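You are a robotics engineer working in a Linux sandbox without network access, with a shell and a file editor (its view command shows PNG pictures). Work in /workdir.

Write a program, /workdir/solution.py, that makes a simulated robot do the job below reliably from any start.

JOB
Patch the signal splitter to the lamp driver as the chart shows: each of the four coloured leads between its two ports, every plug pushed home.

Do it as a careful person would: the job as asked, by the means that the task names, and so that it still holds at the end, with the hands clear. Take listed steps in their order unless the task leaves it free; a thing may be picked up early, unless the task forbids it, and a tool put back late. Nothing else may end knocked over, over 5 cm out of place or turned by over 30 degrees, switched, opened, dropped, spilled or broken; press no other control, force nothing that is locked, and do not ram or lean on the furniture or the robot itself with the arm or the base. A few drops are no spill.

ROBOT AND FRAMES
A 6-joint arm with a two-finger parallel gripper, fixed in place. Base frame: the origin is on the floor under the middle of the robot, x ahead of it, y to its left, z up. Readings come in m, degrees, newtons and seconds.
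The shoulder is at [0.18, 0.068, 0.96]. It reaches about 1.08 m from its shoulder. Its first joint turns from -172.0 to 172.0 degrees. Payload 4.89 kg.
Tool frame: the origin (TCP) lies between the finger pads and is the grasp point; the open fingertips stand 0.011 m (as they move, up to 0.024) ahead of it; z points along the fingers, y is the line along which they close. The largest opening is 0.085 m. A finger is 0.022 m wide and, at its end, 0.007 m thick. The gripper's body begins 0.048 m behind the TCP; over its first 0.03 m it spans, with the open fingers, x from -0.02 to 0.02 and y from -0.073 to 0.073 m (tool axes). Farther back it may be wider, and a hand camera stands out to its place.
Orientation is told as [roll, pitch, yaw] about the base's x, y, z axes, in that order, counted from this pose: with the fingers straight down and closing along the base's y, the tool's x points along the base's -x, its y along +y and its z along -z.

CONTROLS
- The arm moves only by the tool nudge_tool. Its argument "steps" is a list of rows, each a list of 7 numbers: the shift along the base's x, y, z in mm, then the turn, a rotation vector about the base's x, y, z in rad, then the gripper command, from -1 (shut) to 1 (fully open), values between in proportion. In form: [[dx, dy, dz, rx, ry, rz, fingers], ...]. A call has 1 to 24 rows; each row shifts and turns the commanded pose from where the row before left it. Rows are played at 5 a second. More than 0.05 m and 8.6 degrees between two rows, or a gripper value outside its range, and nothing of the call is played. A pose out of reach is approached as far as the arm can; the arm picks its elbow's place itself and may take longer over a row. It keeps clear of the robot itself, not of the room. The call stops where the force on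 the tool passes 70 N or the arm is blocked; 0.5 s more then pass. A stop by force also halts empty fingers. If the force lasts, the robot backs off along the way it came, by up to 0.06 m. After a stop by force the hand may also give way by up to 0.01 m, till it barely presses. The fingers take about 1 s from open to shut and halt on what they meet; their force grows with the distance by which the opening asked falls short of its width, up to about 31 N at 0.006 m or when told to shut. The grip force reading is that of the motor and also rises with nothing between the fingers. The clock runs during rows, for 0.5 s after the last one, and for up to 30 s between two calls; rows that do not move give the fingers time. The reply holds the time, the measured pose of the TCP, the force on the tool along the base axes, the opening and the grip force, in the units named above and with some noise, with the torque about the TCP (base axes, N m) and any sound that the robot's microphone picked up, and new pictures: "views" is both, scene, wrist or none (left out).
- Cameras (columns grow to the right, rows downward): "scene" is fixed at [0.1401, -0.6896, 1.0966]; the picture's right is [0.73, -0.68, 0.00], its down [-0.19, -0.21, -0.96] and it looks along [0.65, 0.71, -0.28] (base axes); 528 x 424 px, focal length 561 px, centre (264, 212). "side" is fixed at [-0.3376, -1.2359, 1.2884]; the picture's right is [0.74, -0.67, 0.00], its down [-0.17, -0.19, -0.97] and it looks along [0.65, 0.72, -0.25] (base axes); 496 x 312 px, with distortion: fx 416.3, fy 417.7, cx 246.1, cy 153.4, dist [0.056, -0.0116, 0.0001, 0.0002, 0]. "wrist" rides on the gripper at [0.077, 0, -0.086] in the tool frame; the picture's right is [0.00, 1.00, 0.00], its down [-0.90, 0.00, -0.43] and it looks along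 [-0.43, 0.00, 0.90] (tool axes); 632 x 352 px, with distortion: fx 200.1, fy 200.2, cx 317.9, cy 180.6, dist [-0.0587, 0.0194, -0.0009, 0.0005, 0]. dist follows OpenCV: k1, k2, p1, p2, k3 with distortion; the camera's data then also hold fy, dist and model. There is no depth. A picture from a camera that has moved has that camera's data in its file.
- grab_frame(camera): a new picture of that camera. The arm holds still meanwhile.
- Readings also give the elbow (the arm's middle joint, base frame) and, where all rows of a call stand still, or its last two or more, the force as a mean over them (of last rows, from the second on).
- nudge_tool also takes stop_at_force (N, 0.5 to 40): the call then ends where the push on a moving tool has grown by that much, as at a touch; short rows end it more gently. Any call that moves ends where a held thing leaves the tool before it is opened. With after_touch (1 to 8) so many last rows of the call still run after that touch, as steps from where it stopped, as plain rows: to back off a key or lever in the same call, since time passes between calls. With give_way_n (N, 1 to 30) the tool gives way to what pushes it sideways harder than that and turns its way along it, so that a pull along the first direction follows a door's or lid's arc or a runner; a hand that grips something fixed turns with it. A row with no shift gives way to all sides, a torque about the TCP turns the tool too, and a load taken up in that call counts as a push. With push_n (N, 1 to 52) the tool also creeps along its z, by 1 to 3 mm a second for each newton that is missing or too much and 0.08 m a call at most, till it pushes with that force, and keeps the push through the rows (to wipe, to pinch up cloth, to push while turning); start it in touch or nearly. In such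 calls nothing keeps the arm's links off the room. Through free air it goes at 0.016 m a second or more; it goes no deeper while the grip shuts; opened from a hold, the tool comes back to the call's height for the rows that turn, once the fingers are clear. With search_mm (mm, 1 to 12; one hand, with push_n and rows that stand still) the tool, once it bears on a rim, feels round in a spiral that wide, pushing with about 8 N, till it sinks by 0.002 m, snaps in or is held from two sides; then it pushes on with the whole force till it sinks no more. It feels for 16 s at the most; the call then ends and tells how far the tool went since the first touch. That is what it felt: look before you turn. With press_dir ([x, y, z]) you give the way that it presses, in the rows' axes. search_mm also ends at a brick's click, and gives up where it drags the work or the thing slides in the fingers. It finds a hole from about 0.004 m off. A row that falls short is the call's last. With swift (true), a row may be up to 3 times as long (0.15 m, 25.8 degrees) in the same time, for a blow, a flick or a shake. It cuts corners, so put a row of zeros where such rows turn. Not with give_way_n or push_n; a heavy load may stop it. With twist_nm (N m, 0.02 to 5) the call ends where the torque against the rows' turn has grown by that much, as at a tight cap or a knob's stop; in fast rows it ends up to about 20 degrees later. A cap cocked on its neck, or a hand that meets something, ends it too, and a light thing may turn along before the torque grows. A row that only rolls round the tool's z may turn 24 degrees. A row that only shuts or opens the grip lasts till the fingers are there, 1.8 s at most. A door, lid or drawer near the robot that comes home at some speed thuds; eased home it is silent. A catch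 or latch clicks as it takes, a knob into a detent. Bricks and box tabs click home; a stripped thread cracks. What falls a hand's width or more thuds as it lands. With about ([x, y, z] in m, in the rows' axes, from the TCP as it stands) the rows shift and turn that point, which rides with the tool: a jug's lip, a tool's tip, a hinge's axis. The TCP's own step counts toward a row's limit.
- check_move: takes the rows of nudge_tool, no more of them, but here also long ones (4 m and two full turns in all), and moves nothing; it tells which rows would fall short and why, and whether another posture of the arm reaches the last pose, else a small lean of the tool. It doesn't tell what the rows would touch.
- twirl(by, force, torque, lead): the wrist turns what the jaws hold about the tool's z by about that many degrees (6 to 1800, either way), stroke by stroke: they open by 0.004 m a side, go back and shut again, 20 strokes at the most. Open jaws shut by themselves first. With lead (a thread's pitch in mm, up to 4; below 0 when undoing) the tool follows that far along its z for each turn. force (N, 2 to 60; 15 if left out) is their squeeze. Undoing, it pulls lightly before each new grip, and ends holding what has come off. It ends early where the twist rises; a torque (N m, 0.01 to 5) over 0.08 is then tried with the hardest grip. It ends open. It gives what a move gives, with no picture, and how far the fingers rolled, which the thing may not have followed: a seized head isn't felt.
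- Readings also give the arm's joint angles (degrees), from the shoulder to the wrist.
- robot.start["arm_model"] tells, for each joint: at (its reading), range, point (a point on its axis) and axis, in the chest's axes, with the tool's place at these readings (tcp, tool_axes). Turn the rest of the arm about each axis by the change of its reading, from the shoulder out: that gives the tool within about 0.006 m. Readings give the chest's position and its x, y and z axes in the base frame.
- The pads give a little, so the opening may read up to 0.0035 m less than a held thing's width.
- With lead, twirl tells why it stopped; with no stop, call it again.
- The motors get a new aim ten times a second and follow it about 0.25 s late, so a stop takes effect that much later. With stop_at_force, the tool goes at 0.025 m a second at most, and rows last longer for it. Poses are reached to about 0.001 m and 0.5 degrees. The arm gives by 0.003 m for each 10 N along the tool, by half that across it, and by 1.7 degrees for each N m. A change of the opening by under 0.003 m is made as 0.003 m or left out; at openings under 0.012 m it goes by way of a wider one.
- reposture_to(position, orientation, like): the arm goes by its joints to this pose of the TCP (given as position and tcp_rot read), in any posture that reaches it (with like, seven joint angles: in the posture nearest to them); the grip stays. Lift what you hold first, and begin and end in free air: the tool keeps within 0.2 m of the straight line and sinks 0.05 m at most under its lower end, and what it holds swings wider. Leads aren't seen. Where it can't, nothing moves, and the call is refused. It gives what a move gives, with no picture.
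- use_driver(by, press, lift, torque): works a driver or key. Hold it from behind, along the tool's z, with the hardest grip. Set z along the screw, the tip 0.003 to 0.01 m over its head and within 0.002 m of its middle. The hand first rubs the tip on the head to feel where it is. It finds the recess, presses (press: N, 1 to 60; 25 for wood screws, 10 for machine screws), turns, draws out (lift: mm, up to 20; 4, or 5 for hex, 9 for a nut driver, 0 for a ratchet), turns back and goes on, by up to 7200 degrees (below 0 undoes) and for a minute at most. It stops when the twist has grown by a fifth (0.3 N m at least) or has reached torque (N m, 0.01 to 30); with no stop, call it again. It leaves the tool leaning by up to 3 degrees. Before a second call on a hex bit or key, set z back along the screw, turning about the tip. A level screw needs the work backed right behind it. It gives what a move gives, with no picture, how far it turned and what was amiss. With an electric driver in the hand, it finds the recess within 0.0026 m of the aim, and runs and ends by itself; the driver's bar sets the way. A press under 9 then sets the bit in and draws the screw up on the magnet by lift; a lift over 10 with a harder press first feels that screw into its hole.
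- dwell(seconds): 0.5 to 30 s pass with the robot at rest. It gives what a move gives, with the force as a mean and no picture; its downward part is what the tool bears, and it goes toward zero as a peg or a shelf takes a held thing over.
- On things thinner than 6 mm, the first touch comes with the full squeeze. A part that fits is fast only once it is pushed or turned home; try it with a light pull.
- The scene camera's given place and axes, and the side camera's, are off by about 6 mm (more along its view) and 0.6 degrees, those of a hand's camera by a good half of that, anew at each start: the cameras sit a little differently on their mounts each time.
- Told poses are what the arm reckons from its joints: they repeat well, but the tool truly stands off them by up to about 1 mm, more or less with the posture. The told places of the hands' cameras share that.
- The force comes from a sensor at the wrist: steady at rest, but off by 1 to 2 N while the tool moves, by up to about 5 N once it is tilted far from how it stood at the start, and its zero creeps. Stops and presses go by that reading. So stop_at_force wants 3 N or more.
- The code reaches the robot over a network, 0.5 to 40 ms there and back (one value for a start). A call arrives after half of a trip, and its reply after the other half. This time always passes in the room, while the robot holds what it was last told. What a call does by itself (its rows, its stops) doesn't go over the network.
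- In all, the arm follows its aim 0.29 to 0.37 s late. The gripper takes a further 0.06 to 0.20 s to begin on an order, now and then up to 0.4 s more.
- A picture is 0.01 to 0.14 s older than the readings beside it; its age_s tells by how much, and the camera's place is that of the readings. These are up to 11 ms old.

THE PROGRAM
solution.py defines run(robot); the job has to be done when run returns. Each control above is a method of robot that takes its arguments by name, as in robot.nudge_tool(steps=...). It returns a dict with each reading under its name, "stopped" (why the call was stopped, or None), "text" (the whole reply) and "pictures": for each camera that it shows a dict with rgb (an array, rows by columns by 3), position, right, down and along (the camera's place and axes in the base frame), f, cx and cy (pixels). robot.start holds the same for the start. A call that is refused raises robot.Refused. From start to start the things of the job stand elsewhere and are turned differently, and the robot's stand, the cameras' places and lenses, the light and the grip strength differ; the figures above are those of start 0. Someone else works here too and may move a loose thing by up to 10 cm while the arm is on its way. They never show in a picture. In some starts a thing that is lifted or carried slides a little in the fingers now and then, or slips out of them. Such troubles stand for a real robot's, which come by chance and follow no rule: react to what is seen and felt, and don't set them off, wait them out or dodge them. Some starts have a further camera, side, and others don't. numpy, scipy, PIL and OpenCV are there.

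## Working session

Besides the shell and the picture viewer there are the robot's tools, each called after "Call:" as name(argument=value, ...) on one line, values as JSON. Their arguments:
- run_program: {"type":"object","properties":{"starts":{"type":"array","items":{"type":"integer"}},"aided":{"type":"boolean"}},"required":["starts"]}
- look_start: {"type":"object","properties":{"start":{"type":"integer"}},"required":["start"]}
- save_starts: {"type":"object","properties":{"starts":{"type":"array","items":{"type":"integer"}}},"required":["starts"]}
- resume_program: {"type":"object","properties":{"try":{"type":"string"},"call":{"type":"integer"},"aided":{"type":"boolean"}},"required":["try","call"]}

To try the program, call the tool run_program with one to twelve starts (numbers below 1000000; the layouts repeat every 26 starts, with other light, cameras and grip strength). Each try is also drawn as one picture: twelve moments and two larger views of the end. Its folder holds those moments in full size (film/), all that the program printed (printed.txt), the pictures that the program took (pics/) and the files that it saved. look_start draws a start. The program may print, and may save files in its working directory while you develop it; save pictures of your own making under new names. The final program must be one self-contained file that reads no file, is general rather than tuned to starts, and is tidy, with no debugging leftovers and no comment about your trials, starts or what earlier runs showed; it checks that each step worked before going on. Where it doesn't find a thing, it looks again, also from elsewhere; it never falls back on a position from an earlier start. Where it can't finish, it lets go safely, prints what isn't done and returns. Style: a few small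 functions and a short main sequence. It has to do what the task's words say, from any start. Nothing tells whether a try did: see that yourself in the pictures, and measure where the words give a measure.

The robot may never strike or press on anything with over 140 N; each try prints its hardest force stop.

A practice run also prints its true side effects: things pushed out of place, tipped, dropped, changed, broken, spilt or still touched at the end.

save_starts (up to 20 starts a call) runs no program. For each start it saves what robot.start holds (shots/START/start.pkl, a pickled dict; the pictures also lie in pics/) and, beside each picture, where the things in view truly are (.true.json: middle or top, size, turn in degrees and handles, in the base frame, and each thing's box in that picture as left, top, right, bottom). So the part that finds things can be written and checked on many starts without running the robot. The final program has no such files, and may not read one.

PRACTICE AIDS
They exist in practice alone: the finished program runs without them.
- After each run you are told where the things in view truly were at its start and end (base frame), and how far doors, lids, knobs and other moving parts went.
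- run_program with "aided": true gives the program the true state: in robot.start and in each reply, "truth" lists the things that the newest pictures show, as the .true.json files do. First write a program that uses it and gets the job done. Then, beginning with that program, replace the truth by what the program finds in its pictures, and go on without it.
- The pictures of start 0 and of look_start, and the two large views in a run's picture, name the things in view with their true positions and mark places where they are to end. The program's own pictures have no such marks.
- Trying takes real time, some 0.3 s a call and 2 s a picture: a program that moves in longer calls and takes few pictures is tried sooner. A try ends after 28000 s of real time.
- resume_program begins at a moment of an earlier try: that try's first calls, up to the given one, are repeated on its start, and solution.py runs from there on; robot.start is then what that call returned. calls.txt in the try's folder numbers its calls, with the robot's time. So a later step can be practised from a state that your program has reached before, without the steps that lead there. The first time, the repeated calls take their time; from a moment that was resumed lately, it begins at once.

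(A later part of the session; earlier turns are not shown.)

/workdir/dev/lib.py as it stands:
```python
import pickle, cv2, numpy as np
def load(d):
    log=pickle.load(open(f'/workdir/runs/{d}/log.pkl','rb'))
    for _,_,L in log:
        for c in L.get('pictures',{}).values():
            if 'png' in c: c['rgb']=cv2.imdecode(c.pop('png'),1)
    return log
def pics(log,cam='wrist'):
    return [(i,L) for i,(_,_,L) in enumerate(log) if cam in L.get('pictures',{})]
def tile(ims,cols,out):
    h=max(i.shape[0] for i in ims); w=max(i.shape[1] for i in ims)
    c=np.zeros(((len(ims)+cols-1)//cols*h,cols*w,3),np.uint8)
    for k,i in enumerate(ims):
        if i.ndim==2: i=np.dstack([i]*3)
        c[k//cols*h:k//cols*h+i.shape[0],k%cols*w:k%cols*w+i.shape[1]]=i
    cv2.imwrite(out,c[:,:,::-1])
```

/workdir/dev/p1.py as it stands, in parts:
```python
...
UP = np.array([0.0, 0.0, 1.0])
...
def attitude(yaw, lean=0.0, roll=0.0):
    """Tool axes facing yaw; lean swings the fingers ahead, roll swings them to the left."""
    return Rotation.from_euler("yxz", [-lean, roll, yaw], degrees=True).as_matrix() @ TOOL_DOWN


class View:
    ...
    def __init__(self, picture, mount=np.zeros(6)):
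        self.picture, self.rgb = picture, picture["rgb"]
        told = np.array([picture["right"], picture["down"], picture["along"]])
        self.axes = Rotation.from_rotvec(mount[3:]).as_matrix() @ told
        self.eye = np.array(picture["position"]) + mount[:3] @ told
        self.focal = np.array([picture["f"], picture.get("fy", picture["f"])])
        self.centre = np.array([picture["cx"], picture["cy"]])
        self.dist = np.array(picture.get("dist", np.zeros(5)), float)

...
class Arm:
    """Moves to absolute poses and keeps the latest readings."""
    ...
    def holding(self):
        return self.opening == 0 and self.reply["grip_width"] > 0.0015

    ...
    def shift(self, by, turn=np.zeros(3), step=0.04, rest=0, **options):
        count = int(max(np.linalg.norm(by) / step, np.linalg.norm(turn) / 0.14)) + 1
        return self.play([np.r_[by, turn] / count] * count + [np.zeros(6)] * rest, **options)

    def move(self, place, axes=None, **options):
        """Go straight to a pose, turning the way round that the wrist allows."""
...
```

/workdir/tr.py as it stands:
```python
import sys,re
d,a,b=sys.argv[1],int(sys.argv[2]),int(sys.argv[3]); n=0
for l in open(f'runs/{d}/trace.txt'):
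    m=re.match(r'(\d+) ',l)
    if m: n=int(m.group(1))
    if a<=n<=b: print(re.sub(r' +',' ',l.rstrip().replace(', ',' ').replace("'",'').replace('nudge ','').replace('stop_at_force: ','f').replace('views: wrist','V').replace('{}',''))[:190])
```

Call:
run_program(starts=[0,1,2,3,5,6,7,8,9,10,11,12], aided=true)

```text
start 0: the program ran to its end; ended at 626 s after 250 calls; force stops 1, the hardest at 70 N; side effects: none; picture: runs/009_start0/film.png
truly, at the start (base frame, m): blue patch lead middle [0.659, -0.098, 0.723]; blue plug middle [0.656, 0.177, 0.728], turned 1.0 degrees; blue plug middle [0.662, -0.373, 0.728], turned -179.0 degrees; red patch lead middle [0.702, 0.051, 0.723]; red plug middle [0.712, 0.326, 0.728], turned -2.0 degrees; red plug middle [0.691, -0.224, 0.728], turned 178.0 degrees; green patch lead middle [0.735, -0.102, 0.723]; green plug middle [0.732, 0.173, 0.728], turned 1.0 degrees; green plug middle [0.738, -0.377, 0.728], turned -179.0 degrees; yellow patch lead middle [0.845, -0.03, 0.723]; yellow plug middle [0.873, 0.243, 0.728], turned -6.0 degrees; yellow plug middle [0.817, -0.304, 0.728], turned 174.0 degrees
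truly, at the end (base frame, m): blue patch lead middle [0.732, -0.104, 0.74]; blue plug middle [0.859, 0.059, 0.754], turned -90.0 degrees; blue plug middle [0.859, -0.263, 0.754], turned -90.0 degrees; red patch lead middle [0.748, -0.024, 0.736]; red plug middle [0.859, 0.163, 0.754], turned -90.0 degrees; red plug middle [0.859, -0.211, 0.754], turned -90.0 degrees; green patch lead middle [0.713, -0.079, 0.733]; green plug middle [0.859, 0.007, 0.754], turned -90.0 degrees; green plug middle [0.859, -0.159, 0.754], turned -90.0 degrees; yellow patch lead middle [0.716, 0.004, 0.735]; yellow plug middle [0.859, 0.111, 0.754], turned -90.0 degrees; yellow plug middle [0.86, -0.107, 0.754], turned -90.0 degrees; patch chart middle [1.104, -0.013, 0.877], turned -98.0 degrees
8 seated

start 1: the program ran to its end; ended at 438 s after 168 calls; force stops 0; side effects: none; picture: runs/009_start1/film.png
truly, at the start (base frame, m): blue patch lead middle [0.519, -0.055, 0.723]; blue plug middle [0.503, 0.216, 0.728], turned -9.0 degrees; blue plug middle [0.563, -0.324, 0.728], turned -173.0 degrees; red patch lead middle [0.536, 0.087, 0.727]; red plug middle [0.515, 0.357, 0.728], turned 4.0 degrees; red plug middle [0.647, -0.149, 0.73], turned -135.0 degrees; green patch lead middle [0.668, 0.152, 0.724]; green plug middle [0.732, 0.419, 0.728], turned -12.0 degrees; green plug middle [0.605, -0.115, 0.728], turned 166.0 degrees; yellow patch lead middle [0.68, 0.163, 0.724]; yellow plug middle [0.677, 0.433, 0.728], turned -10.0 degrees; yellow plug middle [0.687, -0.108, 0.728], turned 173.0 degrees
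truly, at the end (base frame, m): blue patch lead middle [0.582, -0.002, 0.74]; blue plug middle [0.708, 0.159, 0.754], turned -90.0 degrees; blue plug middle [0.71, -0.163, 0.754], turned -90.0 degrees; red patch lead middle [0.598, 0.071, 0.74]; red plug middle [0.71, 0.263, 0.754], turned -90.0 degrees; red plug middle [0.709, -0.111, 0.754], turned -90.0 degrees; green patch lead middle [0.561, 0.037, 0.736]; green plug middle [0.71, 0.107, 0.754], turned -90.0 degrees; green plug middle [0.709, -0.059, 0.754], turned 89.0 degrees; yellow patch lead middle [0.571, 0.122, 0.734]; yellow plug middle [0.709, 0.211, 0.754], turned -90.0 degrees; yellow plug middle [0.71, -0.007, 0.754], turned -89.0 degrees; patch chart middle [0.959, 0.153, 0.877], turned -83.0 degrees
8 seated

start 2: the program ran to its end; ended at 569 s after 213 calls; force stops 0; side effects: none; picture: runs/009_start2/film.png
truly, at the start (base frame, m): blue patch lead middle [0.648, -0.031, 0.723]; blue plug middle [0.627, 0.243, 0.728], turned 4.0 degrees; blue plug middle [0.668, -0.306, 0.728], turned -176.0 degrees; red patch lead middle [0.694, 0.198, 0.723]; red plug middle [0.705, 0.472, 0.728], turned -2.0 degrees; red plug middle [0.684, -0.077, 0.728], turned 178.0 degrees; green patch lead middle [0.826, -0.064, 0.723]; green plug middle [0.856, 0.21, 0.728], turned -6.0 degrees; green plug middle [0.795, -0.337, 0.728], turned 174.0 degrees; yellow patch lead middle [0.811, 0.122, 0.723]; yellow plug middle [0.842, 0.396, 0.728], turned -7.0 degrees; yellow plug middle [0.78, -0.151, 0.728], turned 173.0 degrees
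truly, at the end (base frame, m): blue patch lead middle [0.733, 0.001, 0.736]; blue plug middle [0.86, 0.159, 0.754], turned -90.0 degrees; blue plug middle [0.859, -0.163, 0.754], turned -90.0 degrees; red patch lead middle [0.746, 0.08, 0.739]; red plug middle [0.859, 0.263, 0.754], turned -89.0 degrees; red plug middle [0.86, -0.111, 0.754], turned -90.0 degrees; green patch lead middle [0.716, 0.004, 0.739]; green plug middle [0.86, 0.107, 0.754], turned 95.0 degrees; green plug middle [0.859, -0.059, 0.754], turned -90.0 degrees; yellow patch lead middle [0.731, 0.087, 0.737]; yellow plug middle [0.86, 0.211, 0.754], turned -90.0 degrees; yellow plug middle [0.86, -0.007, 0.754], turned -89.0 degrees; patch chart middle [1.115, -0.01, 0.877], turned -75.0 degrees
8 seated

start 3: the program ran to its end; ended at 637 s after 245 calls; force stops 0; side effects: none; picture: runs/009_start3/film.png
truly, at the start (base frame, m): blue patch lead middle [0.591, 0.01, 0.723]; blue plug middle [0.596, 0.285, 0.728], turned -1.0 degrees; blue plug middle [0.586, -0.265, 0.728], turned 179.0 degrees; red patch lead middle [0.631, -0.142, 0.723]; red plug middle [0.651, 0.132, 0.728], turned -4.0 degrees; red plug middle [0.611, -0.416, 0.728], turned 176.0 degrees; green patch lead middle [0.794, -0.221, 0.725]; green plug middle [0.81, 0.053, 0.728], turned -4.0 degrees; green plug middle [0.772, -0.495, 0.728], turned 175.0 degrees; yellow patch lead middle [0.794, -0.124, 0.724]; yellow plug middle [0.803, 0.15, 0.728], turned -8.0 degrees; yellow plug middle [0.828, -0.395, 0.728], turned -167.0 degrees
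truly, at the end (base frame, m): blue patch lead middle [0.683, -0.149, 0.736]; blue plug middle [0.809, 0.009, 0.754], turned -90.0 degrees; blue plug middle [0.809, -0.313, 0.754], turned -90.0 degrees; red patch lead middle [0.694, -0.081, 0.741]; red plug middle [0.809, 0.112, 0.754], turned -89.0 degrees; red plug middle [0.809, -0.261, 0.754], turned -91.0 degrees; green patch lead middle [0.704, -0.148, 0.747]; green plug middle [0.809, -0.043, 0.754], turned 90.0 degrees; green plug middle [0.81, -0.209, 0.754], turned -90.0 degrees; yellow patch lead middle [0.685, -0.064, 0.747]; yellow plug middle [0.81, 0.061, 0.754], turned -91.0 degrees; yellow plug middle [0.81, -0.157, 0.754], turned -90.0 degrees; patch chart middle [1.053, -0.014, 0.877], turned -104.0 degrees
8 seated

start 5: the program ran to its end; ended at 534 s after 212 calls; force stops 0; side effects: none; picture: runs/009_start5/film.png
truly, at the start (base frame, m): blue patch lead middle [0.54, -0.072, 0.724]; blue plug middle [0.588, 0.198, 0.728], turned -8.0 degrees; blue plug middle [0.505, -0.343, 0.728], turned 179.0 degrees; red patch lead middle [0.531, -0.146, 0.723]; red plug middle [0.531, 0.117, 0.728], turned -18.0 degrees; red plug middle [0.559, -0.413, 0.728], turned 172.0 degrees; green patch lead middle [0.659, -0.243, 0.724]; green plug middle [0.707, 0.026, 0.728], turned -7.0 degrees; green plug middle [0.628, -0.516, 0.728], turned 176.0 degrees; yellow patch lead middle [0.672, -0.053, 0.723]; yellow plug middle [0.652, 0.219, 0.728], turned 3.0 degrees; yellow plug middle [0.688, -0.324, 0.728], turned 177.0 degrees
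truly, at the end (base frame, m): blue patch lead middle [0.593, -0.176, 0.736]; blue plug middle [0.709, -0.041, 0.754], turned -91.0 degrees; blue plug middle [0.71, -0.363, 0.754], turned -90.0 degrees; red patch lead middle [0.602, -0.136, 0.739]; red plug middle [0.71, 0.063, 0.754], turned -89.0 degrees; red plug middle [0.709, -0.311, 0.754], turned -90.0 degrees; green patch lead middle [0.561, -0.182, 0.737]; green plug middle [0.709, -0.093, 0.754], turned -90.0 degrees; green plug middle [0.708, -0.259, 0.754], turned -90.0 degrees; yellow patch lead middle [0.569, -0.12, 0.735]; yellow plug middle [0.71, 0.011, 0.754], turned -90.0 degrees; yellow plug middle [0.709, -0.207, 0.754], turned -90.0 degrees; patch chart middle [0.997, -0.1, 0.877], turned -93.0 degrees
8 seated

start 6: the program ran to its end; ended at 475 s after 173 calls; force stops 0; side effects: none; picture: runs/009_start6/film.png
truly, at the start (base frame, m): blue patch lead middle [0.632, -0.052, 0.723]; blue plug middle [0.62, 0.223, 0.728], turned 2.0 degrees; blue plug middle [0.644, -0.327, 0.728], turned -178.0 degrees; red patch lead middle [0.721, 0.127, 0.723]; red plug middle [0.725, 0.402, 0.728], turned -1.0 degrees; red plug middle [0.719, -0.148, 0.728], turned 179.0 degrees; green patch lead middle [0.843, 0.09, 0.724]; green plug middle [0.86, 0.363, 0.728], turned -4.0 degrees; green plug middle [0.826, -0.184, 0.728], turned 178.0 degrees; yellow patch lead middle [0.852, -0.078, 0.725]; yellow plug middle [0.829, 0.196, 0.728], turned 9.0 degrees; yellow plug middle [0.855, -0.353, 0.728], turned 177.0 degrees
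truly, at the end (base frame, m): blue patch lead middle [0.632, -0.232, 0.674]; blue plug middle [0.553, -0.241, 0.451], turned 105.0 degrees; blue plug middle [0.859, -0.213, 0.754], turned -90.0 degrees; red patch lead middle [0.75, 0.03, 0.735]; red plug middle [0.859, 0.213, 0.754], turned -90.0 degrees; red plug middle [0.859, -0.161, 0.754], turned -90.0 degrees; green patch lead middle [0.754, 0.034, 0.747]; green plug middle [0.86, 0.057, 0.754], turned -91.0 degrees; green plug middle [0.859, -0.109, 0.754], turned 90.0 degrees; yellow patch lead middle [0.78, -0.016, 0.749]; yellow plug middle [0.86, 0.161, 0.754], turned -89.0 degrees; yellow plug middle [0.859, -0.057, 0.754], turned -89.0 degrees
7 seated

start 7: the program ran to its end; ended at 663 s after 288 calls; force stops 1, the hardest at 70 N; side effects: none; picture: runs/009_start7/film.png
truly, at the start (base frame, m): blue patch lead middle [0.688, -0.133, 0.723]; blue plug middle [0.625, 0.132, 0.728], turned 24.0 degrees; blue plug middle [0.711, -0.407, 0.728], turned -177.0 degrees; red patch lead middle [0.702, 0.077, 0.723]; red plug middle [0.68, 0.35, 0.728], turned 3.0 degrees; red plug middle [0.778, -0.182, 0.728], turned -150.0 degrees; green patch lead middle [0.779, -0.141, 0.723]; green plug middle [0.764, 0.134, 0.728], turned 3.0 degrees; green plug middle [0.795, -0.415, 0.728], turned -177.0 degrees; yellow patch lead middle [0.827, -0.006, 0.723]; yellow plug middle [0.836, 0.269, 0.728], turned -2.0 degrees; yellow plug middle [0.818, -0.28, 0.728], turned 178.0 degrees
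truly, at the end (base frame, m): blue patch lead middle [0.732, -0.103, 0.739]; blue plug middle [0.859, 0.059, 0.754], turned -90.0 degrees; blue plug middle [0.86, -0.263, 0.754], turned -90.0 degrees; red patch lead middle [0.75, -0.025, 0.737]; red plug middle [0.86, 0.163, 0.754], turned -90.0 degrees; red plug middle [0.859, -0.211, 0.754], turned -90.0 degrees; green patch lead middle [0.713, -0.078, 0.733]; green plug middle [0.86, 0.007, 0.754], turned -90.0 degrees; green plug middle [0.86, -0.159, 0.754], turned -90.0 degrees; yellow patch lead middle [0.719, 0.009, 0.736]; yellow plug middle [0.86, 0.111, 0.754], turned -90.0 degrees; yellow plug middle [0.859, -0.107, 0.754], turned -90.0 degrees
8 seated

start 8: the program ran to its end; ended at 448 s after 178 calls; force stops 0; side effects: none; picture: runs/009_start8/film.png
truly, at the start (base frame, m): blue patch lead middle [0.63, -0.005, 0.723]; blue plug middle [0.628, 0.27, 0.728], turned 0.0 degrees; blue plug middle [0.633, -0.28, 0.728], turned -180.0 degrees; red patch lead middle [0.699, 0.012, 0.723]; red plug middle [0.709, 0.287, 0.728], turned -2.0 degrees; red plug middle [0.689, -0.263, 0.728], turned 178.0 degrees; green patch lead middle [0.746, 0.02, 0.723]; green plug middle [0.762, 0.294, 0.728], turned -4.0 degrees; green plug middle [0.729, -0.255, 0.728], turned 176.0 degrees; yellow patch lead middle [0.811, 0.127, 0.723]; yellow plug middle [0.766, 0.398, 0.728], turned 9.0 degrees; yellow plug middle [0.856, -0.145, 0.728], turned -171.0 degrees
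truly, at the end (base frame, m): blue patch lead middle [0.733, -0.005, 0.738]; blue plug middle [0.859, 0.159, 0.754], turned -90.0 degrees; blue plug middle [0.86, -0.163, 0.754], turned -90.0 degrees; red patch lead middle [0.747, 0.082, 0.738]; red plug middle [0.86, 0.263, 0.754], turned -90.0 degrees; red plug middle [0.858, -0.111, 0.754], turned -90.0 degrees; green patch lead middle [0.713, 0.034, 0.734]; green plug middle [0.86, 0.107, 0.754], turned -90.0 degrees; green plug middle [0.859, -0.059, 0.754], turned -90.0 degrees; yellow patch lead middle [0.717, 0.108, 0.732]; yellow plug middle [0.859, 0.211, 0.754], turned -90.0 degrees; yellow plug middle [0.86, -0.007, 0.754], turned -90.0 degrees
8 seated

start 9: the program ran to its end; ended at 636 s after 273 calls; force stops 0; side effects: none; picture: runs/009_start9/film.png
truly, at the start (base frame, m): blue patch lead middle [0.633, -0.141, 0.723]; blue plug middle [0.61, 0.127, 0.728], turned -6.0 degrees; blue plug middle [0.691, -0.407, 0.728], turned -171.0 degrees; red patch lead middle [0.643, 0.043, 0.724]; red plug middle [0.642, 0.318, 0.728], turned 1.0 degrees; red plug middle [0.645, -0.23, 0.728], turned -175.0 degrees; green patch lead middle [0.765, -0.138, 0.724]; green plug middle [0.778, 0.137, 0.728], turned -5.0 degrees; green plug middle [0.769, -0.413, 0.728], turned -177.0 degrees; yellow patch lead middle [0.768, 0.015, 0.723]; yellow plug middle [0.755, 0.289, 0.728], turned 3.0 degrees; yellow plug middle [0.789, -0.258, 0.728], turned -174.0 degrees
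truly, at the end (base frame, m): blue patch lead middle [0.682, -0.061, 0.741]; blue plug middle [0.809, 0.109, 0.754], turned -90.0 degrees; blue plug middle [0.809, -0.213, 0.754], turned -90.0 degrees; red patch lead middle [0.695, 0.023, 0.74]; red plug middle [0.809, 0.213, 0.754], turned -89.0 degrees; red plug middle [0.81, -0.161, 0.754], turned -90.0 degrees; green patch lead middle [0.686, -0.049, 0.737]; green plug middle [0.809, 0.057, 0.754], turned 89.0 degrees; green plug middle [0.809, -0.109, 0.754], turned -89.0 degrees; yellow patch lead middle [0.688, 0.014, 0.735]; yellow plug middle [0.809, 0.161, 0.754], turned -90.0 degrees; yellow plug middle [0.81, -0.057, 0.754], turned -90.0 degrees; patch chart middle [1.101, 0.024, 0.877], turned -94.0 degrees
8 seated

start 10: the program ran to its end; ended at 495 s after 183 calls; force stops 0; side effects: none; picture: runs/009_start10/film.png
truly, at the start (base frame, m): blue patch lead middle [0.48, -0.069, 0.723]; blue plug middle [0.483, 0.206, 0.728], turned -1.0 degrees; blue plug middle [0.477, -0.344, 0.728], turned 179.0 degrees; red patch lead middle [0.533, -0.01, 0.723]; red plug middle [0.543, 0.265, 0.728], turned -2.0 degrees; red plug middle [0.523, -0.285, 0.728], turned 178.0 degrees; green patch lead middle [0.676, -0.049, 0.723]; green plug middle [0.717, 0.221, 0.728], turned -4.0 degrees; green plug middle [0.681, -0.319, 0.728], turned -166.0 degrees; yellow patch lead middle [0.704, -0.159, 0.723]; yellow plug middle [0.696, 0.115, 0.728], turned 3.0 degrees; yellow plug middle [0.708, -0.434, 0.728], turned 179.0 degrees
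truly, at the end (base frame, m): blue patch lead middle [0.583, -0.159, 0.738]; blue plug middle [0.709, 0.009, 0.754], turned -90.0 degrees; blue plug middle [0.709, -0.313, 0.754], turned -90.0 degrees; red patch lead middle [0.597, -0.075, 0.733]; red plug middle [0.709, 0.113, 0.754], turned -89.0 degrees; red plug middle [0.709, -0.261, 0.754], turned -90.0 degrees; green patch lead middle [0.605, -0.058, 0.741]; green plug middle [0.71, -0.043, 0.754], turned -90.0 degrees; green plug middle [0.71, -0.209, 0.754], turned 86.0 degrees; yellow patch lead middle [0.622, -0.094, 0.739]; yellow plug middle [0.71, 0.061, 0.754], turned 91.0 degrees; yellow plug middle [0.709, -0.157, 0.754], turned -90.0 degrees; patch chart middle [0.96, -0.058, 0.877], turned -82.0 degrees
8 seated

start 11: the program ran to its end; ended at 483 s after 175 calls; force stops 0; side effects: none; picture: runs/009_start11/film.png
truly, at the start (base frame, m): blue patch lead middle [0.651, 0.059, 0.723]; blue plug middle [0.651, 0.334, 0.728], turned 0.0 degrees; blue plug middle [0.652, -0.216, 0.728], turned 180.0 degrees; red patch lead middle [0.701, 0.078, 0.723]; red plug middle [0.687, 0.353, 0.728], turned 3.0 degrees; red plug middle [0.716, -0.196, 0.728], turned -177.0 degrees; green patch lead middle [0.743, -0.097, 0.724]; green plug middle [0.661, 0.164, 0.728], turned 16.0 degrees; green plug middle [0.79, -0.366, 0.728], turned -180.0 degrees; yellow patch lead middle [0.778, 0.1, 0.724]; yellow plug middle [0.804, 0.373, 0.728], turned -4.0 degrees; yellow plug middle [0.756, -0.173, 0.728], turned -177.0 degrees
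truly, at the end (base frame, m): blue patch lead middle [0.632, 0.131, 0.674]; blue plug middle [0.859, 0.109, 0.754], turned -90.0 degrees; blue plug middle [0.554, 0.145, 0.451], turned 50.0 degrees; red patch lead middle [0.747, 0.031, 0.738]; red plug middle [0.859, 0.213, 0.754], turned -90.0 degrees; red plug middle [0.86, -0.161, 0.754], turned -90.0 degrees; green patch lead middle [0.719, -0.052, 0.735]; green plug middle [0.86, 0.057, 0.754], turned -90.0 degrees; green plug middle [0.859, -0.109, 0.754], turned -90.0 degrees; yellow patch lead middle [0.73, 0.032, 0.74]; yellow plug middle [0.86, 0.161, 0.754], turned -90.0 degrees; yellow plug middle [0.86, -0.057, 0.754], turned -89.0 degrees
7 seated

start 12: the program ran to its end; ended at 524 s after 204 calls; force stops 0; side effects: none; picture: runs/009_start12/film.png
truly, at the start (base frame, m): blue patch lead middle [0.745, 0.05, 0.723]; blue plug middle [0.794, 0.32, 0.728], turned -11.0 degrees; blue plug middle [0.695, -0.221, 0.728], turned 169.0 degrees; red patch lead middle [0.747, -0.114, 0.724]; red plug middle [0.681, 0.15, 0.728], turned 24.0 degrees; red plug middle [0.76, -0.388, 0.728], turned 179.0 degrees; green patch lead middle [0.888, -0.167, 0.723]; green plug middle [0.877, 0.108, 0.728], turned 2.0 degrees; green plug middle [0.899, -0.442, 0.728], turned -178.0 degrees; yellow patch lead middle [0.874, -0.036, 0.723]; yellow plug middle [0.903, 0.238, 0.728], turned -6.0 degrees; yellow plug middle [0.843, -0.309, 0.728], turned 174.0 degrees
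truly, at the end (base frame, m): blue patch lead middle [0.791, -0.082, 0.741]; blue plug middle [0.909, 0.059, 0.754], turned -90.0 degrees; blue plug middle [0.91, -0.263, 0.754], turned -90.0 degrees; red patch lead middle [0.796, -0.032, 0.742]; red plug middle [0.909, 0.163, 0.754], turned -90.0 degrees; red plug middle [0.908, -0.211, 0.754], turned -91.0 degrees; green patch lead middle [0.782, -0.05, 0.736]; green plug middle [0.91, 0.007, 0.754], turned 90.0 degrees; green plug middle [0.909, -0.159, 0.754], turned -90.0 degrees; yellow patch lead middle [0.771, 0.025, 0.734]; yellow plug middle [0.909, 0.111, 0.754], turned -90.0 degrees; yellow plug middle [0.909, -0.107, 0.754], turned -90.0 degrees; patch chart middle [1.177, -0.057, 0.877], turned -71.0 degrees
8 seated
```

```bash
cd /workdir; cat > ev.py <<'EOF'
import sys,re,glob
run=sys.argv[1]
ds=[f'runs/{run}_start{s}' for s in sys.argv[2:]] or sorted(glob.glob(f'runs/{run}_start*'),key=lambda d:int(d.split('start')[1]))
for d in ds:
    n=0; out=''; pokes=0; sh=[]
    for l in open(d+'/trace.txt'):
        m=re.match(r'(\d+) ',l)
        if m:
            n=int(m.group(1))
            if 'stopped' in l and 'changed by' not in l: out+=f' <{n}:{l[l.index("stopped"):].strip()[-34:]}>'
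            continue
        w=l.split()
        if w[1]=='TAKE': out+=f' | {n}:{w[2][2]}{w[3][0]}'+('(-)' if l.strip().endswith('None') else ''); pokes=0
        elif w[1]=='poke': pokes+=1
        elif w[1]=='push':
            v=re.findall(r'-?\d+\.\d*',l); out+=(f' p{pokes}' if pokes>1 else '')+f' {"" if w[2]=="True" else "NOSNAP"}{-float(v[3]):.0f}N'; pokes=0
        elif w[1]=='shift':
            if float(w[2])<.8: out+=' s?'
            elif abs(float(w[3]))>3.4: out+=f' s{w[3]}'
        elif w[1]=='TROUBLE': out+=f' !{n}:'+l.split(')')[-1].strip()[-32:]
        elif w[1] in('TOW','REGRIP','draw','FISH','CHECK','AGAIN'): out+=' '+w[1]
    print(d.split('start')[1],out)
EOF
python3 ev.py 009
```

```text
0  | 16:y0 16N | 37:y1 16N | 57:g1 16N | 78:g0 <81: thing left the tool; the commande> !82:did not close on the right thing | 86:g0 16N | 106:r0 s-3.7 15N | 127:r1 <130:ce on the tool passed its limit at> draw !131:he lead slipped from the fingers | 136:r1 draw !172:the pin did not find the hole | 179:r1 TOW | 190:r1 14N | 210:b1 22N | 233:b0 8N
1  | 16:y0 12N | 35:y1 13N | 54:g0 9N | 74:g1 draw 22N | 95:r1 8N | 112:r0 10N | 131:b1 12N | 150:b0 draw 14N
2  | 16:g1 13N | 36:g0(-) !36:s no room to take the green lead | 39:y0 17N | 60:y1(-) TOW | 72:g0 !76:the lead caught on something | 83:y1 9N | 101:g0 TOW | 112:g0 27N | 135:r0 13N | 154:r1 draw 16N | 175:b1 15N | 196:b0 9N
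3  | 16:g1 s-3.5 21N | 40:g0(-) !40:s no room to take the green lead | 43:g0(-) !43:s no room to take the green lead | 46:y1 <53:d thing left the tool; the command> !53:he lead slipped from the fingers | 57:g0(-) TOW | 69:g0 draw 14N | 89:y1 8N | 108:y0 14N | 127:r1 8N | 146:r0 !181:the pin did not find the hole | 188:r0 14N | 206:b0 15N | 228:b1 15N
5  | 16:g1 22N | 39:g0(-) TOW | 52:g0 9N | 71:y0 18N | 93:y1(-) TOW | 105:y1 p3 16N | 133:r1 13N | 152:r0 15N | 173:b0 10N | 192:b1 16N
6  | 16:g0 18N | 37:g1 s-4.7 19N | 58:y0 16N | 77:y1 s-3.7 9N | 96:r0 15N | 117:r1 11N | 136:b1 10N !154:LE None no loose plug is in view !156:LE None no loose plug is in view !158:LE None no loose plug is in view !160:LE None no loose plug is in view !162:LE None no loose plug is in view !164:LE None no loose plug is in view !166:LE None no loose plug is in view !168:LE None no loose plug is in view !170:LE None no loose plug is in view !172:LE None no loose plug is in view
7  | 16:y0 14N | 35:y1 !69:the pin did not find the hole | 76:y1 p4 NOSNAP18N s-11.0 REGRIP 20N | 119:g1 16N | 141:g0 14N | 159:r0 17N | 180:r1 <183: thing left the tool; the commande> draw <184:ce on the tool passed its limit at> !184:the lead caught on something | 191:r1 19N | 211:b1 !246:the pin did not find the hole | 253:b1 13N | 271:b0 11N
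8  | 16:y0 22N | 38:y1 s-5.0 22N | 60:g0 15N | 79:g1 s-4.5 25N | 102:r0 16N | 120:r1 s-4.2 17N | 140:b1 s-3.7 11N | 159:b0 17N
9  | 16:g1 !52:the pin did not find the hole | 59:y0 24N | 81:y1 12N | 101:g0 10N | 119:g1 draw NOSNAP14N s? !143:he green plug is not in its port | 146:g1 TOW | 157:g1 p3 NOSNAP15N REGRIP 11N | 197:b1 15N | 216:b0 14N | 235:r0 s-3.7 16N | 256:r1 9N
10  | 16:g0 14N | 36:g1 draw s-3.5 9N | 55:y1 s-4.2 16N | 77:y0(-) TOW | 88:y0 s-3.7 14N | 106:r0 10N | 124:r1 s-4.7 16N | 145:b1 s-3.5 17N | 164:b0 s-3.5 16N
11  | 16:y0 10N | 35:y1 12N | 54:g1 s-3.7 13N | 76:g0 draw 10N | 96:r0 20N | 117:r1 12N | 135:b0 18N !156:LE None no loose plug is in view !158:LE None no loose plug is in view !160:LE None no loose plug is in view !162:LE None no loose plug is in view !164:LE None no loose plug is in view !166:LE None no loose plug is in view !168:LE None no loose plug is in view !170:LE None no loose plug is in view !172:LE None no loose plug is in view !174:LE None no loose plug is in view
12  | 16:y1 10N | 35:y0(-) !35: no room to take the yellow lead | 39:y0(-) !39: no room to take the yellow lead | 42:g1 s-3.7 10N | 61:g0 12N | 79:y0 TOW | 90:y0 p3 11N | 113:b0 25N | 137:b1 14N | 158:r1 16N | 177:r0 p3 20N
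```

```bash
cd /workdir && python3 tr.py 009_start0 78 83; python3 tr.py 009_start0 127 146; python3 tr.py 009_start7 180 187
```

```text
78 10 [ 12.1 -40. -164.6] g1.00 {V} -> 210.4 [0.7502 0.112 0.8423] [0.1 -7.7 59.8] [0.5 -0.4 0.0] [0.08 0.11 0.0] 0.0847 0.1
 # TAKE (green 0) Spot(score=0.7726359963417053 place=array([0.7386 0.0943 0.7288]) yaw=60.0) (1.9728657913208005 0)
79 5 [-17.1 -27.3 -16.5] g-0.39 -> 213.1 [0.7327 0.0844 0.826] [0.0 0.1 60.2] [0.5 0.3 0.5] [-0.03 0.08 0.0] 0.0262 0.0
80 16 [ 0.4 0.3 -75.4] g-0.39 {f6} -> 217.0 [0.7335 0.0847 0.7522] [-0.1 -0.1 59.7] [2.5 0.7 4.3] [0.02 -0.05 -0.05] 0.0262 0.4
81 3 [0. 0. 0.] g-1.00 -> 219.0 [0.7328 0.0844 0.7495] [0.2 -0.2 59.8] [0.5 0.3 0.1] [-0.06 0.08 0.0] 0.0 24.5 stopped in row 3: the held thing left the tool; the commande
82 3 [0. 0. 0.] g-0.39 -> 220.7 [0.7328 0.0844 0.7495] [0.2 -0.2 59.8] [0.3 0.3 0.0] [-0.04 0.07 -0.01] 0.0258 0.0
 # TROUBLE (green 0) the fingers did not close on the right thing
83 4 [ 0. 0. 76.3] g-0.39 -> 222.2 [0.7327 0.0844 0.826] [0.1 -0.2 59.8] [0.3 0.2 -0.7] [-0.04 0.04 -0.02] 0.0258 0.0
127 14 [-139. 168.1 -141.3] g1.00 {V} -> 338.4 [0.6901 -0.1609 0.842] [0.4 -8.1 -89.7] [1.5 0.1 0.6] [0.01 0.21 -0.01] 0.0847 0.1
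 # TAKE (red 1) Spot(score=0.6357825398445129 place=array([ 0.6896 -0.1417 0.7288]) yaw=275.0) (4.674916477203369 0)
128 6 [ -1.5 30.1 -16.2] g-0.39 -> 341.2 [0.6879 -0.1308 0.8253] [-0.4 0.1 -85.3] [1.4 -0.4 0.4] [0.09 0.23 -0.02] 0.0258 0.1
129 15 [ 0.7 0. -74.7] g-0.39 {f6} -> 344.9 [0.6887 -0.131 0.7519] [0.0 0.1 -84.9] [2.3 -0.6 3.5] [0.03 0.2 -0.01] 0.0258 0.4
130 3 [0. 0. 0.] g-1.00 -> 346.5 [0.6902 -0.1308 0.7553] [0.6 -0.2 -84.5] [0.9 0.2 -0.2] [-0.03 0.15 -0.01] 0.0144 0.0 stopped in row 1: the force on the tool passed its limit at
 # draw out
131 14 [-5.7 64.8 3. ] g-1.00 {f9} -> 350.0 [0.6843 -0.0666 0.7581] [0.6 -0.2 -84.5] [1.6 -0.4 0.0] [0.04 0.24 -0.01] 0.0 25.0
 # TROUBLE (red 1) the lead slipped from the fingers
132 3 [0. 0. 0.] g-0.39 -> 351.7 [0.6842 -0.0666 0.7581] [0.6 -0.2 -84.5] [1.3 -0.4 -0.1] [0.05 0.24 0.0] 0.0258 0.0
133 4 [ 0. 0. 67.7] g-0.39 -> 353.2 [0.684 -0.0667 0.8262] [0.6 -0.2 -84.5] [1.0 0.1 -0.2] [0.01 0.15 0.0] 0.0258 0.1
134 13 [ -18.6 -102. 216.5] g1.00 {V} -> 356.4 [0.6657 -0.169 1.0424] [-0.1 -5.8 -0.2] [1.4 0.0 -0.1] [0.01 0.23 -0.01] 0.0851 0.1
135 9 [ -0.3 240.3 0.3] g1.00 {V} -> 359.1 [0.6657 0.0711 1.0426] [0.0 -6.1 0.1] [1.2 -0.8 0.2] [0.13 0.18 0.01] 0.0851 0.1
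 # choose [(-4.5 (red 1)) (4.9 (blue 0)) (2.7 (blue 1))]
136 11 [ 64.7 -224.5 -200.3] g1.00 {V} -> 365.0 [0.7305 -0.153 0.8417] [-0.1 -7.9 -70.0] [1.0 1.0 0.5] [-0.12 0.17 -0.02] 0.0851 0.1
 # TAKE (red 1) Spot(score=1.064780354499817 place=array([ 0.7236 -0.1337 0.7288]) yaw=295.0) (0.0 8)
137 5 [-10.6 27.1 -15.9] g-0.39 -> 367.7 [0.7197 -0.126 0.8262] [0.0 -8.2 -65.1] [1.7 0.0 0.8] [0.03 0.25 -0.04] 0.0262 0.0
138 16 [ 0.2 0.1 -78.6] g-0.39 {f6} -> 371.6 [0.72 -0.126 0.7479] [0.0 -8.2 -65.1] [1.6 0.0 0.4] [0.04 0.23 -0.03] 0.0262 0.0
139 3 [0. 0. 0.] g-1.00 -> 373.4 [0.7196 -0.1258 0.7476] [0.0 -8.2 -65.1] [1.7 -0.1 1.0] [0.05 0.27 -0.04] 0.0156 30.9
 # draw out
140 14 [-27.5 58.9 3. ] g-1.00 {f9} -> 376.9 [0.6921 -0.067 0.7509] [0.0 -8.2 -65.1] [1.7 -0.4 0.4] [0.06 0.26 -0.06] 0.0156 30.8
141 15 [ 0. 0. 74.9] g-1.00 {f9} -> 380.6 [0.6916 -0.0673 0.8255] [0.0 -8.2 -65.1] [1.3 -0.1 -0.8] [-0.01 0.21 -0.03] 0.0156 30.4
142 9 [0. 0. 0.] g-1.00 {f9} -> 383.1 [0.6921 -0.0667 0.8251] [0.1 -7.8 0.1] [0.9 -0.3 -0.4] [0.05 0.09 0.01] 0.0156 31.0
143 24 [ 69.2 -95.4 0.4] g-1.00 {f9} -> 388.6 [0.7613 -0.1628 0.8256] [0.1 -7.8 0.0] [1.0 0.1 -0.3] [0.01 0.14 -0.04] 0.0156 30.7
144 12 [ 34.6 -47.7 0.2] g-1.00 {f9} -> 391.7 [0.796 -0.2111 0.8255] [0.1 -7.8 0.0] [1.1 0.7 -0.2] [-0.04 0.22 -0.04] 0.0156 30.7
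145 13 [ -0.1 1.3 -52.5] g-1.00 {f9 V} -> 395.0 [0.7965 -0.2101 0.7729] [-0.2 -8.1 0.1] [1.1 0.3 0.8] [0.01 0.21 -0.01] 0.0156 30.9
 # shift 1.21 -2.0
146 3 [10.4 0.4 0.1] g-1.00 -> 396.4 [0.8066 -0.2088 0.7726] [-0.2 -8.1 0.1] [0.6 0.2 -0.1] [0.02 0.11 -0.03] 0.0156 30.8
180 10 [ -75. 214.5 -142. ] g1.00 {V} -> 424.0 [0.7538 -0.1156 0.8412] [-0.2 -7.8 -60.0] [-0.8 -0.7 0.7] [0.11 -0.1 0.03] 0.0853 0.0
 # TAKE (red 1) Spot(score=0.5663231611251831 place=array([ 0.7422 -0.0966 0.7278]) yaw=300.0) (3.129729957580566 0)
181 5 [-17.1 28.5 -16.4] g-0.39 -> 426.7 [0.737 -0.0871 0.8248] [0.2 -0.4 -60.0] [-1.4 -1.7 1.0] [0.24 -0.18 0.0] 0.0255 0.1
182 16 [ -0.3 0. -75.2] g-0.39 {f6} -> 430.6 [0.7373 -0.0873 0.7498] [0.1 0.1 -60.0] [-0.9 -0.7 1.9] [0.07 -0.26 0.02] 0.0255 0.1
183 3 [0. 0. 0.] g-1.00 -> 431.9 [0.7379 -0.0872 0.75] [0.1 0.1 -59.8] [1.4 -0.8 0.7] [0.07 -0.17 0.09] 0.0171 35.6 stopped in row 3: the held thing left the tool; the commande
 # draw out
184 14 [-32.5 56.3 3. ] g-1.00 {f9} -> 433.5 [0.7335 -0.0711 0.7556] [1.3 -0.3 -59.7] [-2.1 -1.2 -0.1] [0.14 -0.27 -0.01] 0.0041 35.3 stopped in row 6: the force on the tool passed its limit
 # TROUBLE (red 1) the lead caught on something
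185 1 [0. 0. 0.] g-1.00 {f9} -> 434.4 [0.7338 -0.0714 0.756] [1.4 -0.4 -59.7] [-2.7 -0.7 0.6] [0.07 -0.31 -0.01] 0.0041 34.9
186 2 [ 0. 0. -6.2] g-1.00 {f5} -> 435.5 [0.7339 -0.0713 0.7499] [1.5 -0.4 -59.7] [-1.2 -0.3 0.5] [0.0 -0.2 0.02] 0.0041 34.6
187 3 [0. 0. 0.] g-0.39 -> 437.2 [0.7338 -0.0713 0.75] [1.5 -0.4 -59.7] [-2.0 0.0 0.2] [0.0 -0.27 0.0] 0.0261 0.0
```

```bash
cd /workdir && cat > vw.py <<'EOF'
# usage: vw.py cols scale half run_start:idx[,idx..] ...   (nearest picture at or before idx; half=0: whole picture)
import sys; sys.path.insert(0,'dev')
from lib import *
cols,sc,h=int(sys.argv[1]),float(sys.argv[2]),int(sys.argv[3]); ims=[]
for a in sys.argv[4:]:
    d,ii=a.split(':'); log=load(d.replace('_','_start')); P=[i for i,_ in pics(log)]
    for i in map(int,ii.split(',')):
        i=max(j for j in P if j<=i); im=log[i][2]['pictures']['wrist']['rgb']
        if h: im=im[max(0,190-h):190+h,318-h:318+h]
        im=cv2.resize(im[::-1,::-1],None,fx=sc,fy=sc,interpolation=cv2.INTER_CUBIC if sc>1 else cv2.INTER_AREA); cv2.putText(im,f'{d}:{i}',(5,15),0,.5,(0,255,255),1); ims.append(im)
tile(ims,cols,'v/a.png')
EOF
python3 vw.py 4 2.2 70 009_0:78,127,136,145 009_3:146,154 009_7:35,43,180,211,219 009_9:16,24,119,128,143
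```

```text
(no output)
```

View /workdir/v/a.png

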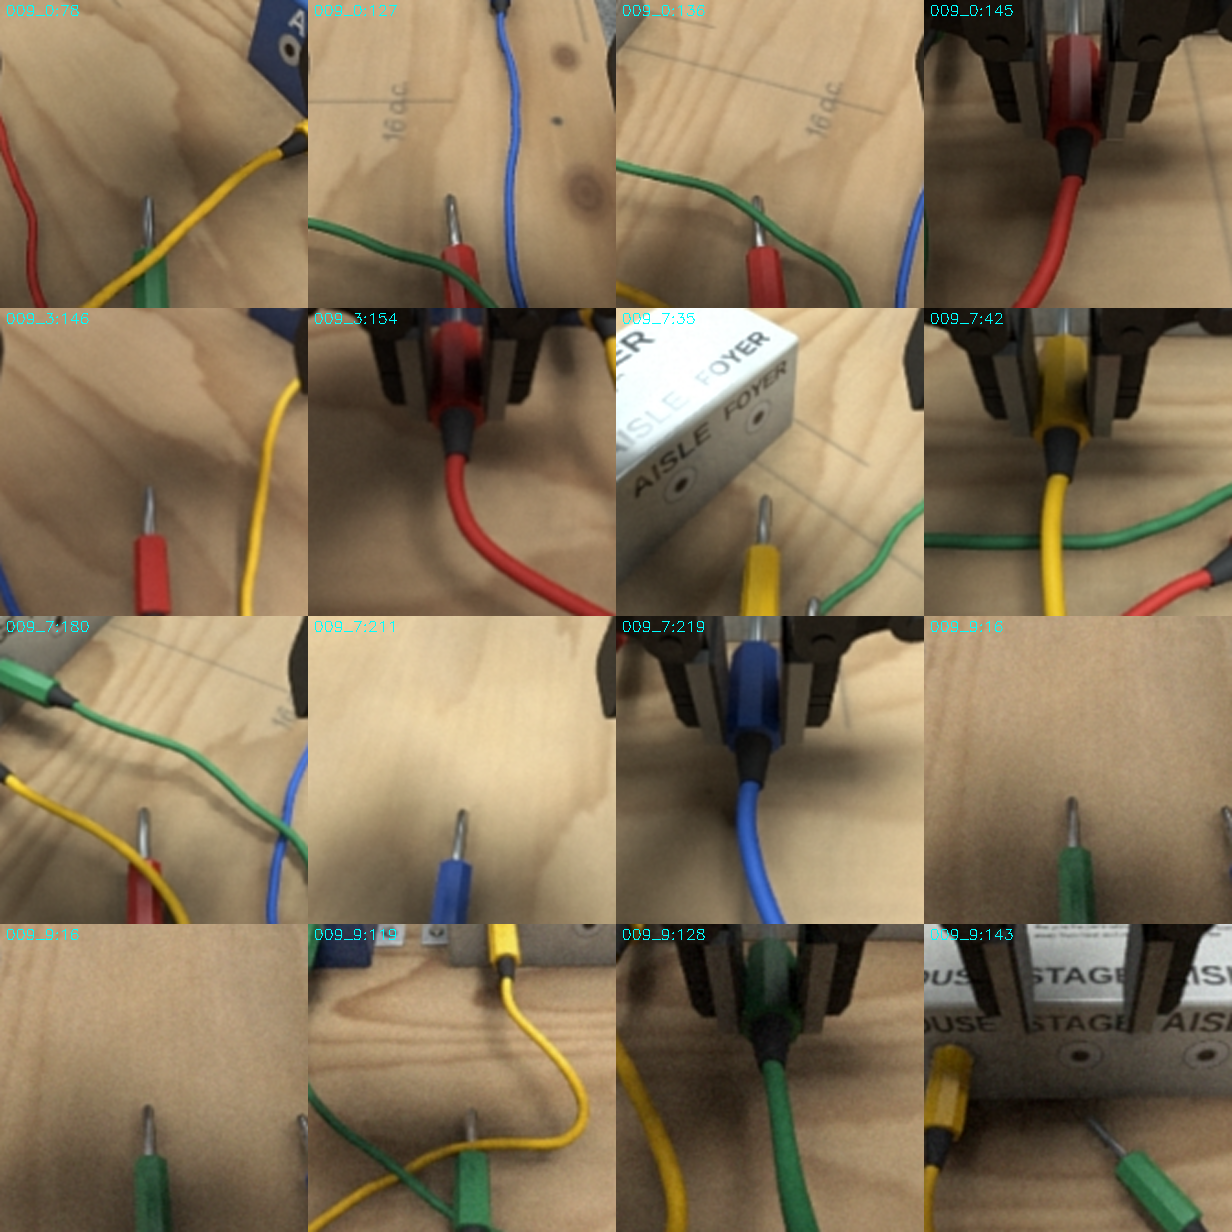

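```bash
cd /workdir && cat > pk.py <<'EOF'
import sys,re,glob; sys.path.insert(0,'dev')
from lib import *
run=sys.argv[1]; allv=len(sys.argv)>2
A=[]
for d in sorted(glob.glob(f'runs/{run}_start*'),key=lambda d:int(d.split('start')[1])):
    log=pickle.load(open(d+'/log.pkl','rb')); n=0; cur=None; rows=[]
    for l in open(d+'/trace.txt'):
        m=re.match(r'(\d+) ',l)
        if m: n=int(m.group(1)); continue
        w=l.split()
        if w[1]=='TAKE': cur=dict(c=w[2][2:-2],side=w[3][0],pk=[],n=None,g=l.strip()[-8:]); rows.append(cur)
        elif w[1]=='held': pass
        elif w[1]=='shift' and cur and cur['n'] is None: cur['n']=n; cur['s']=w[2:4]
        elif w[1]=='poke': cur['pk'].append(np.array(re.findall(r'-?\d+\.\d*',l[l.index('['):]),float))
    for r in rows:
        if not r['pk']: continue
        L=log[r['n']][2]; p=np.array(L['position'])
        t=[t for t in L.get('truth',[]) if t['name']==r['c']+' plug' and np.linalg.norm(t['centre']-p)<.06]
        t=t[0] if t else None
        if t: A.append((t['centre'][2],t['tilt'],(t['centre'][1]-p[1])*1000,len(r['pk'])))
        if len(r['pk'])>1 or allv: print(d.split('start')[1],r['n'],r['c'],r['side'],r['g'],r['s'],L['grip_width'],t and (t['centre'],t['tilt'],t['yaw'],t['foot_top_z']),'dy',t and round((t['centre'][1]-p[1])*1000,1),' '.join(f'{x[0]:.0f}({x[1]:.0f},{x[2]:.0f})' for x in r['pk']))
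A=np.array(A)
if len(A): print(np.unique(A[:,0],return_counts=True),np.unique(A[:,1],return_counts=True),A[:,2].mean(),A[:,2].std())
EOF
python3 pk.py 009
```

```text
0 145 red 1 (0.0, 8) ['1.21', '-2.0'] 0.0156 ([0.813, -0.211, 0.753], 90, -90.0, [0.743, 0.763]) dy -0.9 2(0,-0) -0(0,-3) 0(0,3) 0(-0,-8) 0(0,7) 0(-2,-2) 0(2,-1) 2(-2,1) 0(2,1)
3 154 red 0 (0.0, 8) ['1.85', '-1.2'] 0.0157 ([0.762, 0.113, 0.754], 89, -90.0, [0.744, 0.763]) dy 0.6 3(0,0) 1(0,-4) 3(-1,2) 1(0,-8) 1(-0,7) 1(-3,-2) 1(3,-2) 2(-2,1) 4(1,1)
5 112 yellow 1 (0.0, 8) ['1.31', '-0.2'] 0.0156 ([0.661, -0.206, 0.755], 87, -91.0, [0.743, 0.766]) dy 0.3 3(-0,-0) 2(-0,-4) 12(-0,2)
7 42 yellow 1 2191, 8) ['1.97', '-0.7'] 0.0157 ([0.813, -0.107, 0.754], 90, -90.0, [0.742, 0.765]) dy 0.4 4(-0,0) 1(-0,-4) 3(0,2) 2(0,-7) 2(-0,7) 2(-3,-2) 2(2,-2) 2(-3,2) 3(2,1)
7 83 yellow 1 4045, 0) ['1.88', '-1.7'] 0.0157 ([0.811, -0.107, 0.757], 94, -89.0, [0.745, 0.77]) dy 0.1 2(-0,-0) 6(-0,-5) 2(-0,4) 12(-1,-6)
7 219 blue 1 (0.0, 8) ['1.89', '-0.7'] 0.0157 ([0.812, -0.264, 0.753], 90, -90.0, [0.744, 0.762]) dy 0.0 3(-0,-0) 1(0,-3) 1(-0,4) 1(-1,-8) 1(-1,7) 1(-4,-2) 1(3,-2) 2(-3,1) 4(2,1)
9 25 green 1 (0.0, 8) ['1.66', '-2.5'] 0.0156 ([0.761, -0.108, 0.754], 90, -90.0, [0.745, 0.762]) dy -0.3 2(-1,-1) 1(-0,-4) 1(-0,4) 1(0,-7) 0(-0,8) 1(-3,-2) 1(3,-2) 2(-2,1) 1(2,2)
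9 164 green 1 (0.0, 8) ['1.42', '1.0'] 0.016 ([0.761, -0.108, 0.754], 84, -95.0, [0.739, 0.769]) dy -0.6 6(-0,0) 6(-0,-4) 13(-0,3)
12 97 yellow 0 (0.0, 8) ['1.79', '-2.5'] 0.0155 ([0.862, 0.11, 0.754], 90, -90.0, [0.745, 0.762]) dy 0.4 2(0,0) 0(0,-4) 14(0,1)
12 185 red 0 (0.0, 8) ['1.94', '-0.2'] 0.0155 ([0.862, 0.162, 0.754], 87, -90.0, [0.742, 0.766]) dy -0.4 3(-0,1) 2(-0,-3) 12(1,2)
(array([0.752, 0.753, 0.754, 0.755, 0.757]), array([ 2, 32, 60,  5,  1])) (array([80., 84., 87., 89., 90., 91., 92., 93., 94.]), array([ 1,  1,  2,  5, 75, 11,  2,  1,  2])) -0.009999999999997893 0.4908156476723199
```

```bash
cd /workdir && cat > dev/x1.py <<'EOF'
def run(robot):
    robot.start.setdefault('arm_model', {'point': [[0.06, 0, 0]]})
    arm = Arm(robot); arm.opening = 0.0
    X = np.array([1., 0, 0]); Y = np.array([0, 1., 0]); axes = attitude(0, 8)
    touch = arm.place + 0.0185 * X
    for force, offs in [(15, [(0, 0), (1, 0), (-1, 0), (2, 0), (-2, 0), (3, 0), (-3, 0), (0, 2), (0, -2), (0, 3.5), (0, -3.5), (0, 6), (0, -6), (0,0)]), (22, [(2, 0), (-2, 0), (3, 0), (-3, 0), (0,6),(0,0)])]:
        for y, z in offs:
            spot = touch + (y * Y + z * UP) / 1000
            arm.move(spot - 0.007 * X, axes, step=0.01, rest=1)
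            arm.move(spot + 0.016 * X, step=0.002, stop_at_force=force)
            d = (arm.place - touch) * 1000; f = arm.reply['ft_force']
            arm.shift(-(d[0] / 1000 + 0.010) * X, step=0.005, views='wrist')
            t = [t for t in arm.reply['truth'] if t['name'] == 'green plug' and t['centre'][2] > 0.74][0]
            print(force, (y, z), np.round(d, 1), f, np.round((t['centre'] - arm.place) * 1000), t['tilt'])
EOF
cat dev/p1.py dev/x1.py > solution.py
```

```text
(no output)
```

Call:
resume_program(try="009_start9", call=25, aided=true)

```text
start 9: the program ran to its end; ended at 179 s after 60 calls; force stops 0; side effects: lp green lead b is still touched; picture: runs/010_start9/film.png
truly, at the start (base frame, m): blue patch lead middle [0.633, -0.141, 0.723]; blue plug middle [0.61, 0.127, 0.728], turned -6.0 degrees; blue plug middle [0.691, -0.407, 0.728], turned -171.0 degrees; red patch lead middle [0.643, 0.043, 0.724]; red plug middle [0.642, 0.318, 0.728], turned 1.0 degrees; red plug middle [0.645, -0.23, 0.728], turned -175.0 degrees; green patch lead middle [0.765, -0.138, 0.724]; green plug middle [0.778, 0.137, 0.728], turned -5.0 degrees; green plug middle [0.769, -0.413, 0.728], turned -177.0 degrees; yellow patch lead middle [0.768, 0.015, 0.723]; yellow plug middle [0.755, 0.289, 0.728], turned 3.0 degrees; yellow plug middle [0.789, -0.258, 0.728], turned -174.0 degrees
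truly, at the end (base frame, m): blue patch lead middle [0.633, -0.141, 0.723]; blue plug middle [0.61, 0.127, 0.728], turned -6.0 degrees; blue plug middle [0.69, -0.408, 0.728], turned -172.0 degrees; red patch lead middle [0.643, 0.043, 0.723]; red plug middle [0.642, 0.318, 0.728], turned 1.0 degrees; red plug middle [0.644, -0.231, 0.728], turned -176.0 degrees; green patch lead middle [0.68, -0.113, 0.748]; green plug middle [0.779, 0.052, 0.728], turned 156.0 degrees; green plug middle [0.771, -0.108, 0.752], turned -90.0 degrees; yellow patch lead middle [0.768, 0.015, 0.723]; yellow plug middle [0.755, 0.289, 0.728], turned 3.0 degrees; yellow plug middle [0.789, -0.258, 0.728], turned -174.0 degrees; patch chart middle [1.101, 0.024, 0.877], turned -94.0 degrees
15 (0, 0) [16.1 -1.   0.3] [-3.3, -2.5, 2.0] [ 15.   0. -18.] 90
15 (1, 0) [14.7 -0.4  0. ] [-4.4, -3.4, 1.5] [ 16.  -0. -19.] 91
15 (-1, 0) [13.9 -0.6 -0.3] [-3.1, 0.8, 0.6] [ 16.  -1. -19.] 91
15 (2, 0) [13.9  0.  -0.3] [-7.1, -6.6, 1.6] [ 16.   0. -18.] 91
15 (-2, 0) [14.5 -1.  -0.8] [-4.1, 2.7, -0.9] [ 15.  -1. -18.] 91
15 (3, 0) [0.3 3.4 0.6] [-0.5, 0.0, 0.9] [ 16.  -0. -19.] 91
15 (-3, 0) [14.  -1.5 -0.8] [-5.3, 1.9, 0.2] [ 16.   0. -18.] 91
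15 (0, 2) [15.5 -0.7  0.4] [-4.0, -3.1, -2.9] [ 16.  -0. -19.] 88
15 (0, -2) [-0.1 -0.3 -2.7] [-0.9, -0.1, 0.8] [ 16.  -1. -19.] 88
15 (0, 3.5) [13.6 -1.   2.1] [-9.4, -1.1, -2.2] [ 16.  -1. -20.] 85
15 (0, -3.5) [ 0.   0.  -3.1] [-0.2, 0.0, 0.4] [ 17.  -0. -20.] 85
15 (0, 6) [ 8.3 -0.5  4.5] [-0.9, -0.6, -2.6] [ 16.  -1. -20.] 83
15 (0, -6) [ 0.1 -0.2 -6.3] [-1.2, -0.2, 0.8] [ 16.  -1. -20.] 84
15 (0, 0) [-0.1 -0.2  0.3] [-1.4, 0.3, 0.4] [ 16.   0. -21.] 83
22 (2, 0) [-0.2  2.6  0. ] [-1.9, -0.2, -0.1] [ 16.  -1. -20.] 83
22 (-2, 0) [ 0.  -2.2 -0.4] [-2.0, 0.5, -0.2] [ 16.  -0. -20.] 84
22 (3, 0) [ 0.2  3.  -0.2] [-1.0, -0.1, 0.2] [ 17.  -0. -20.] 84
22 (-3, 0) [ 0.3 -2.5  0.5] [-0.6, -0.1, 0.2] [ 16.  -1. -20.] 83
22 (0, 6) [ 7.6 -0.4  5.4] [-2.7, -1.4, -0.1] [ 16.  -1. -20.] 84
22 (0, 0) [ 0.1 -0.2 -0.2] [-1.4, 0.3, 0.2] [ 16.  -0. -20.] 85
```

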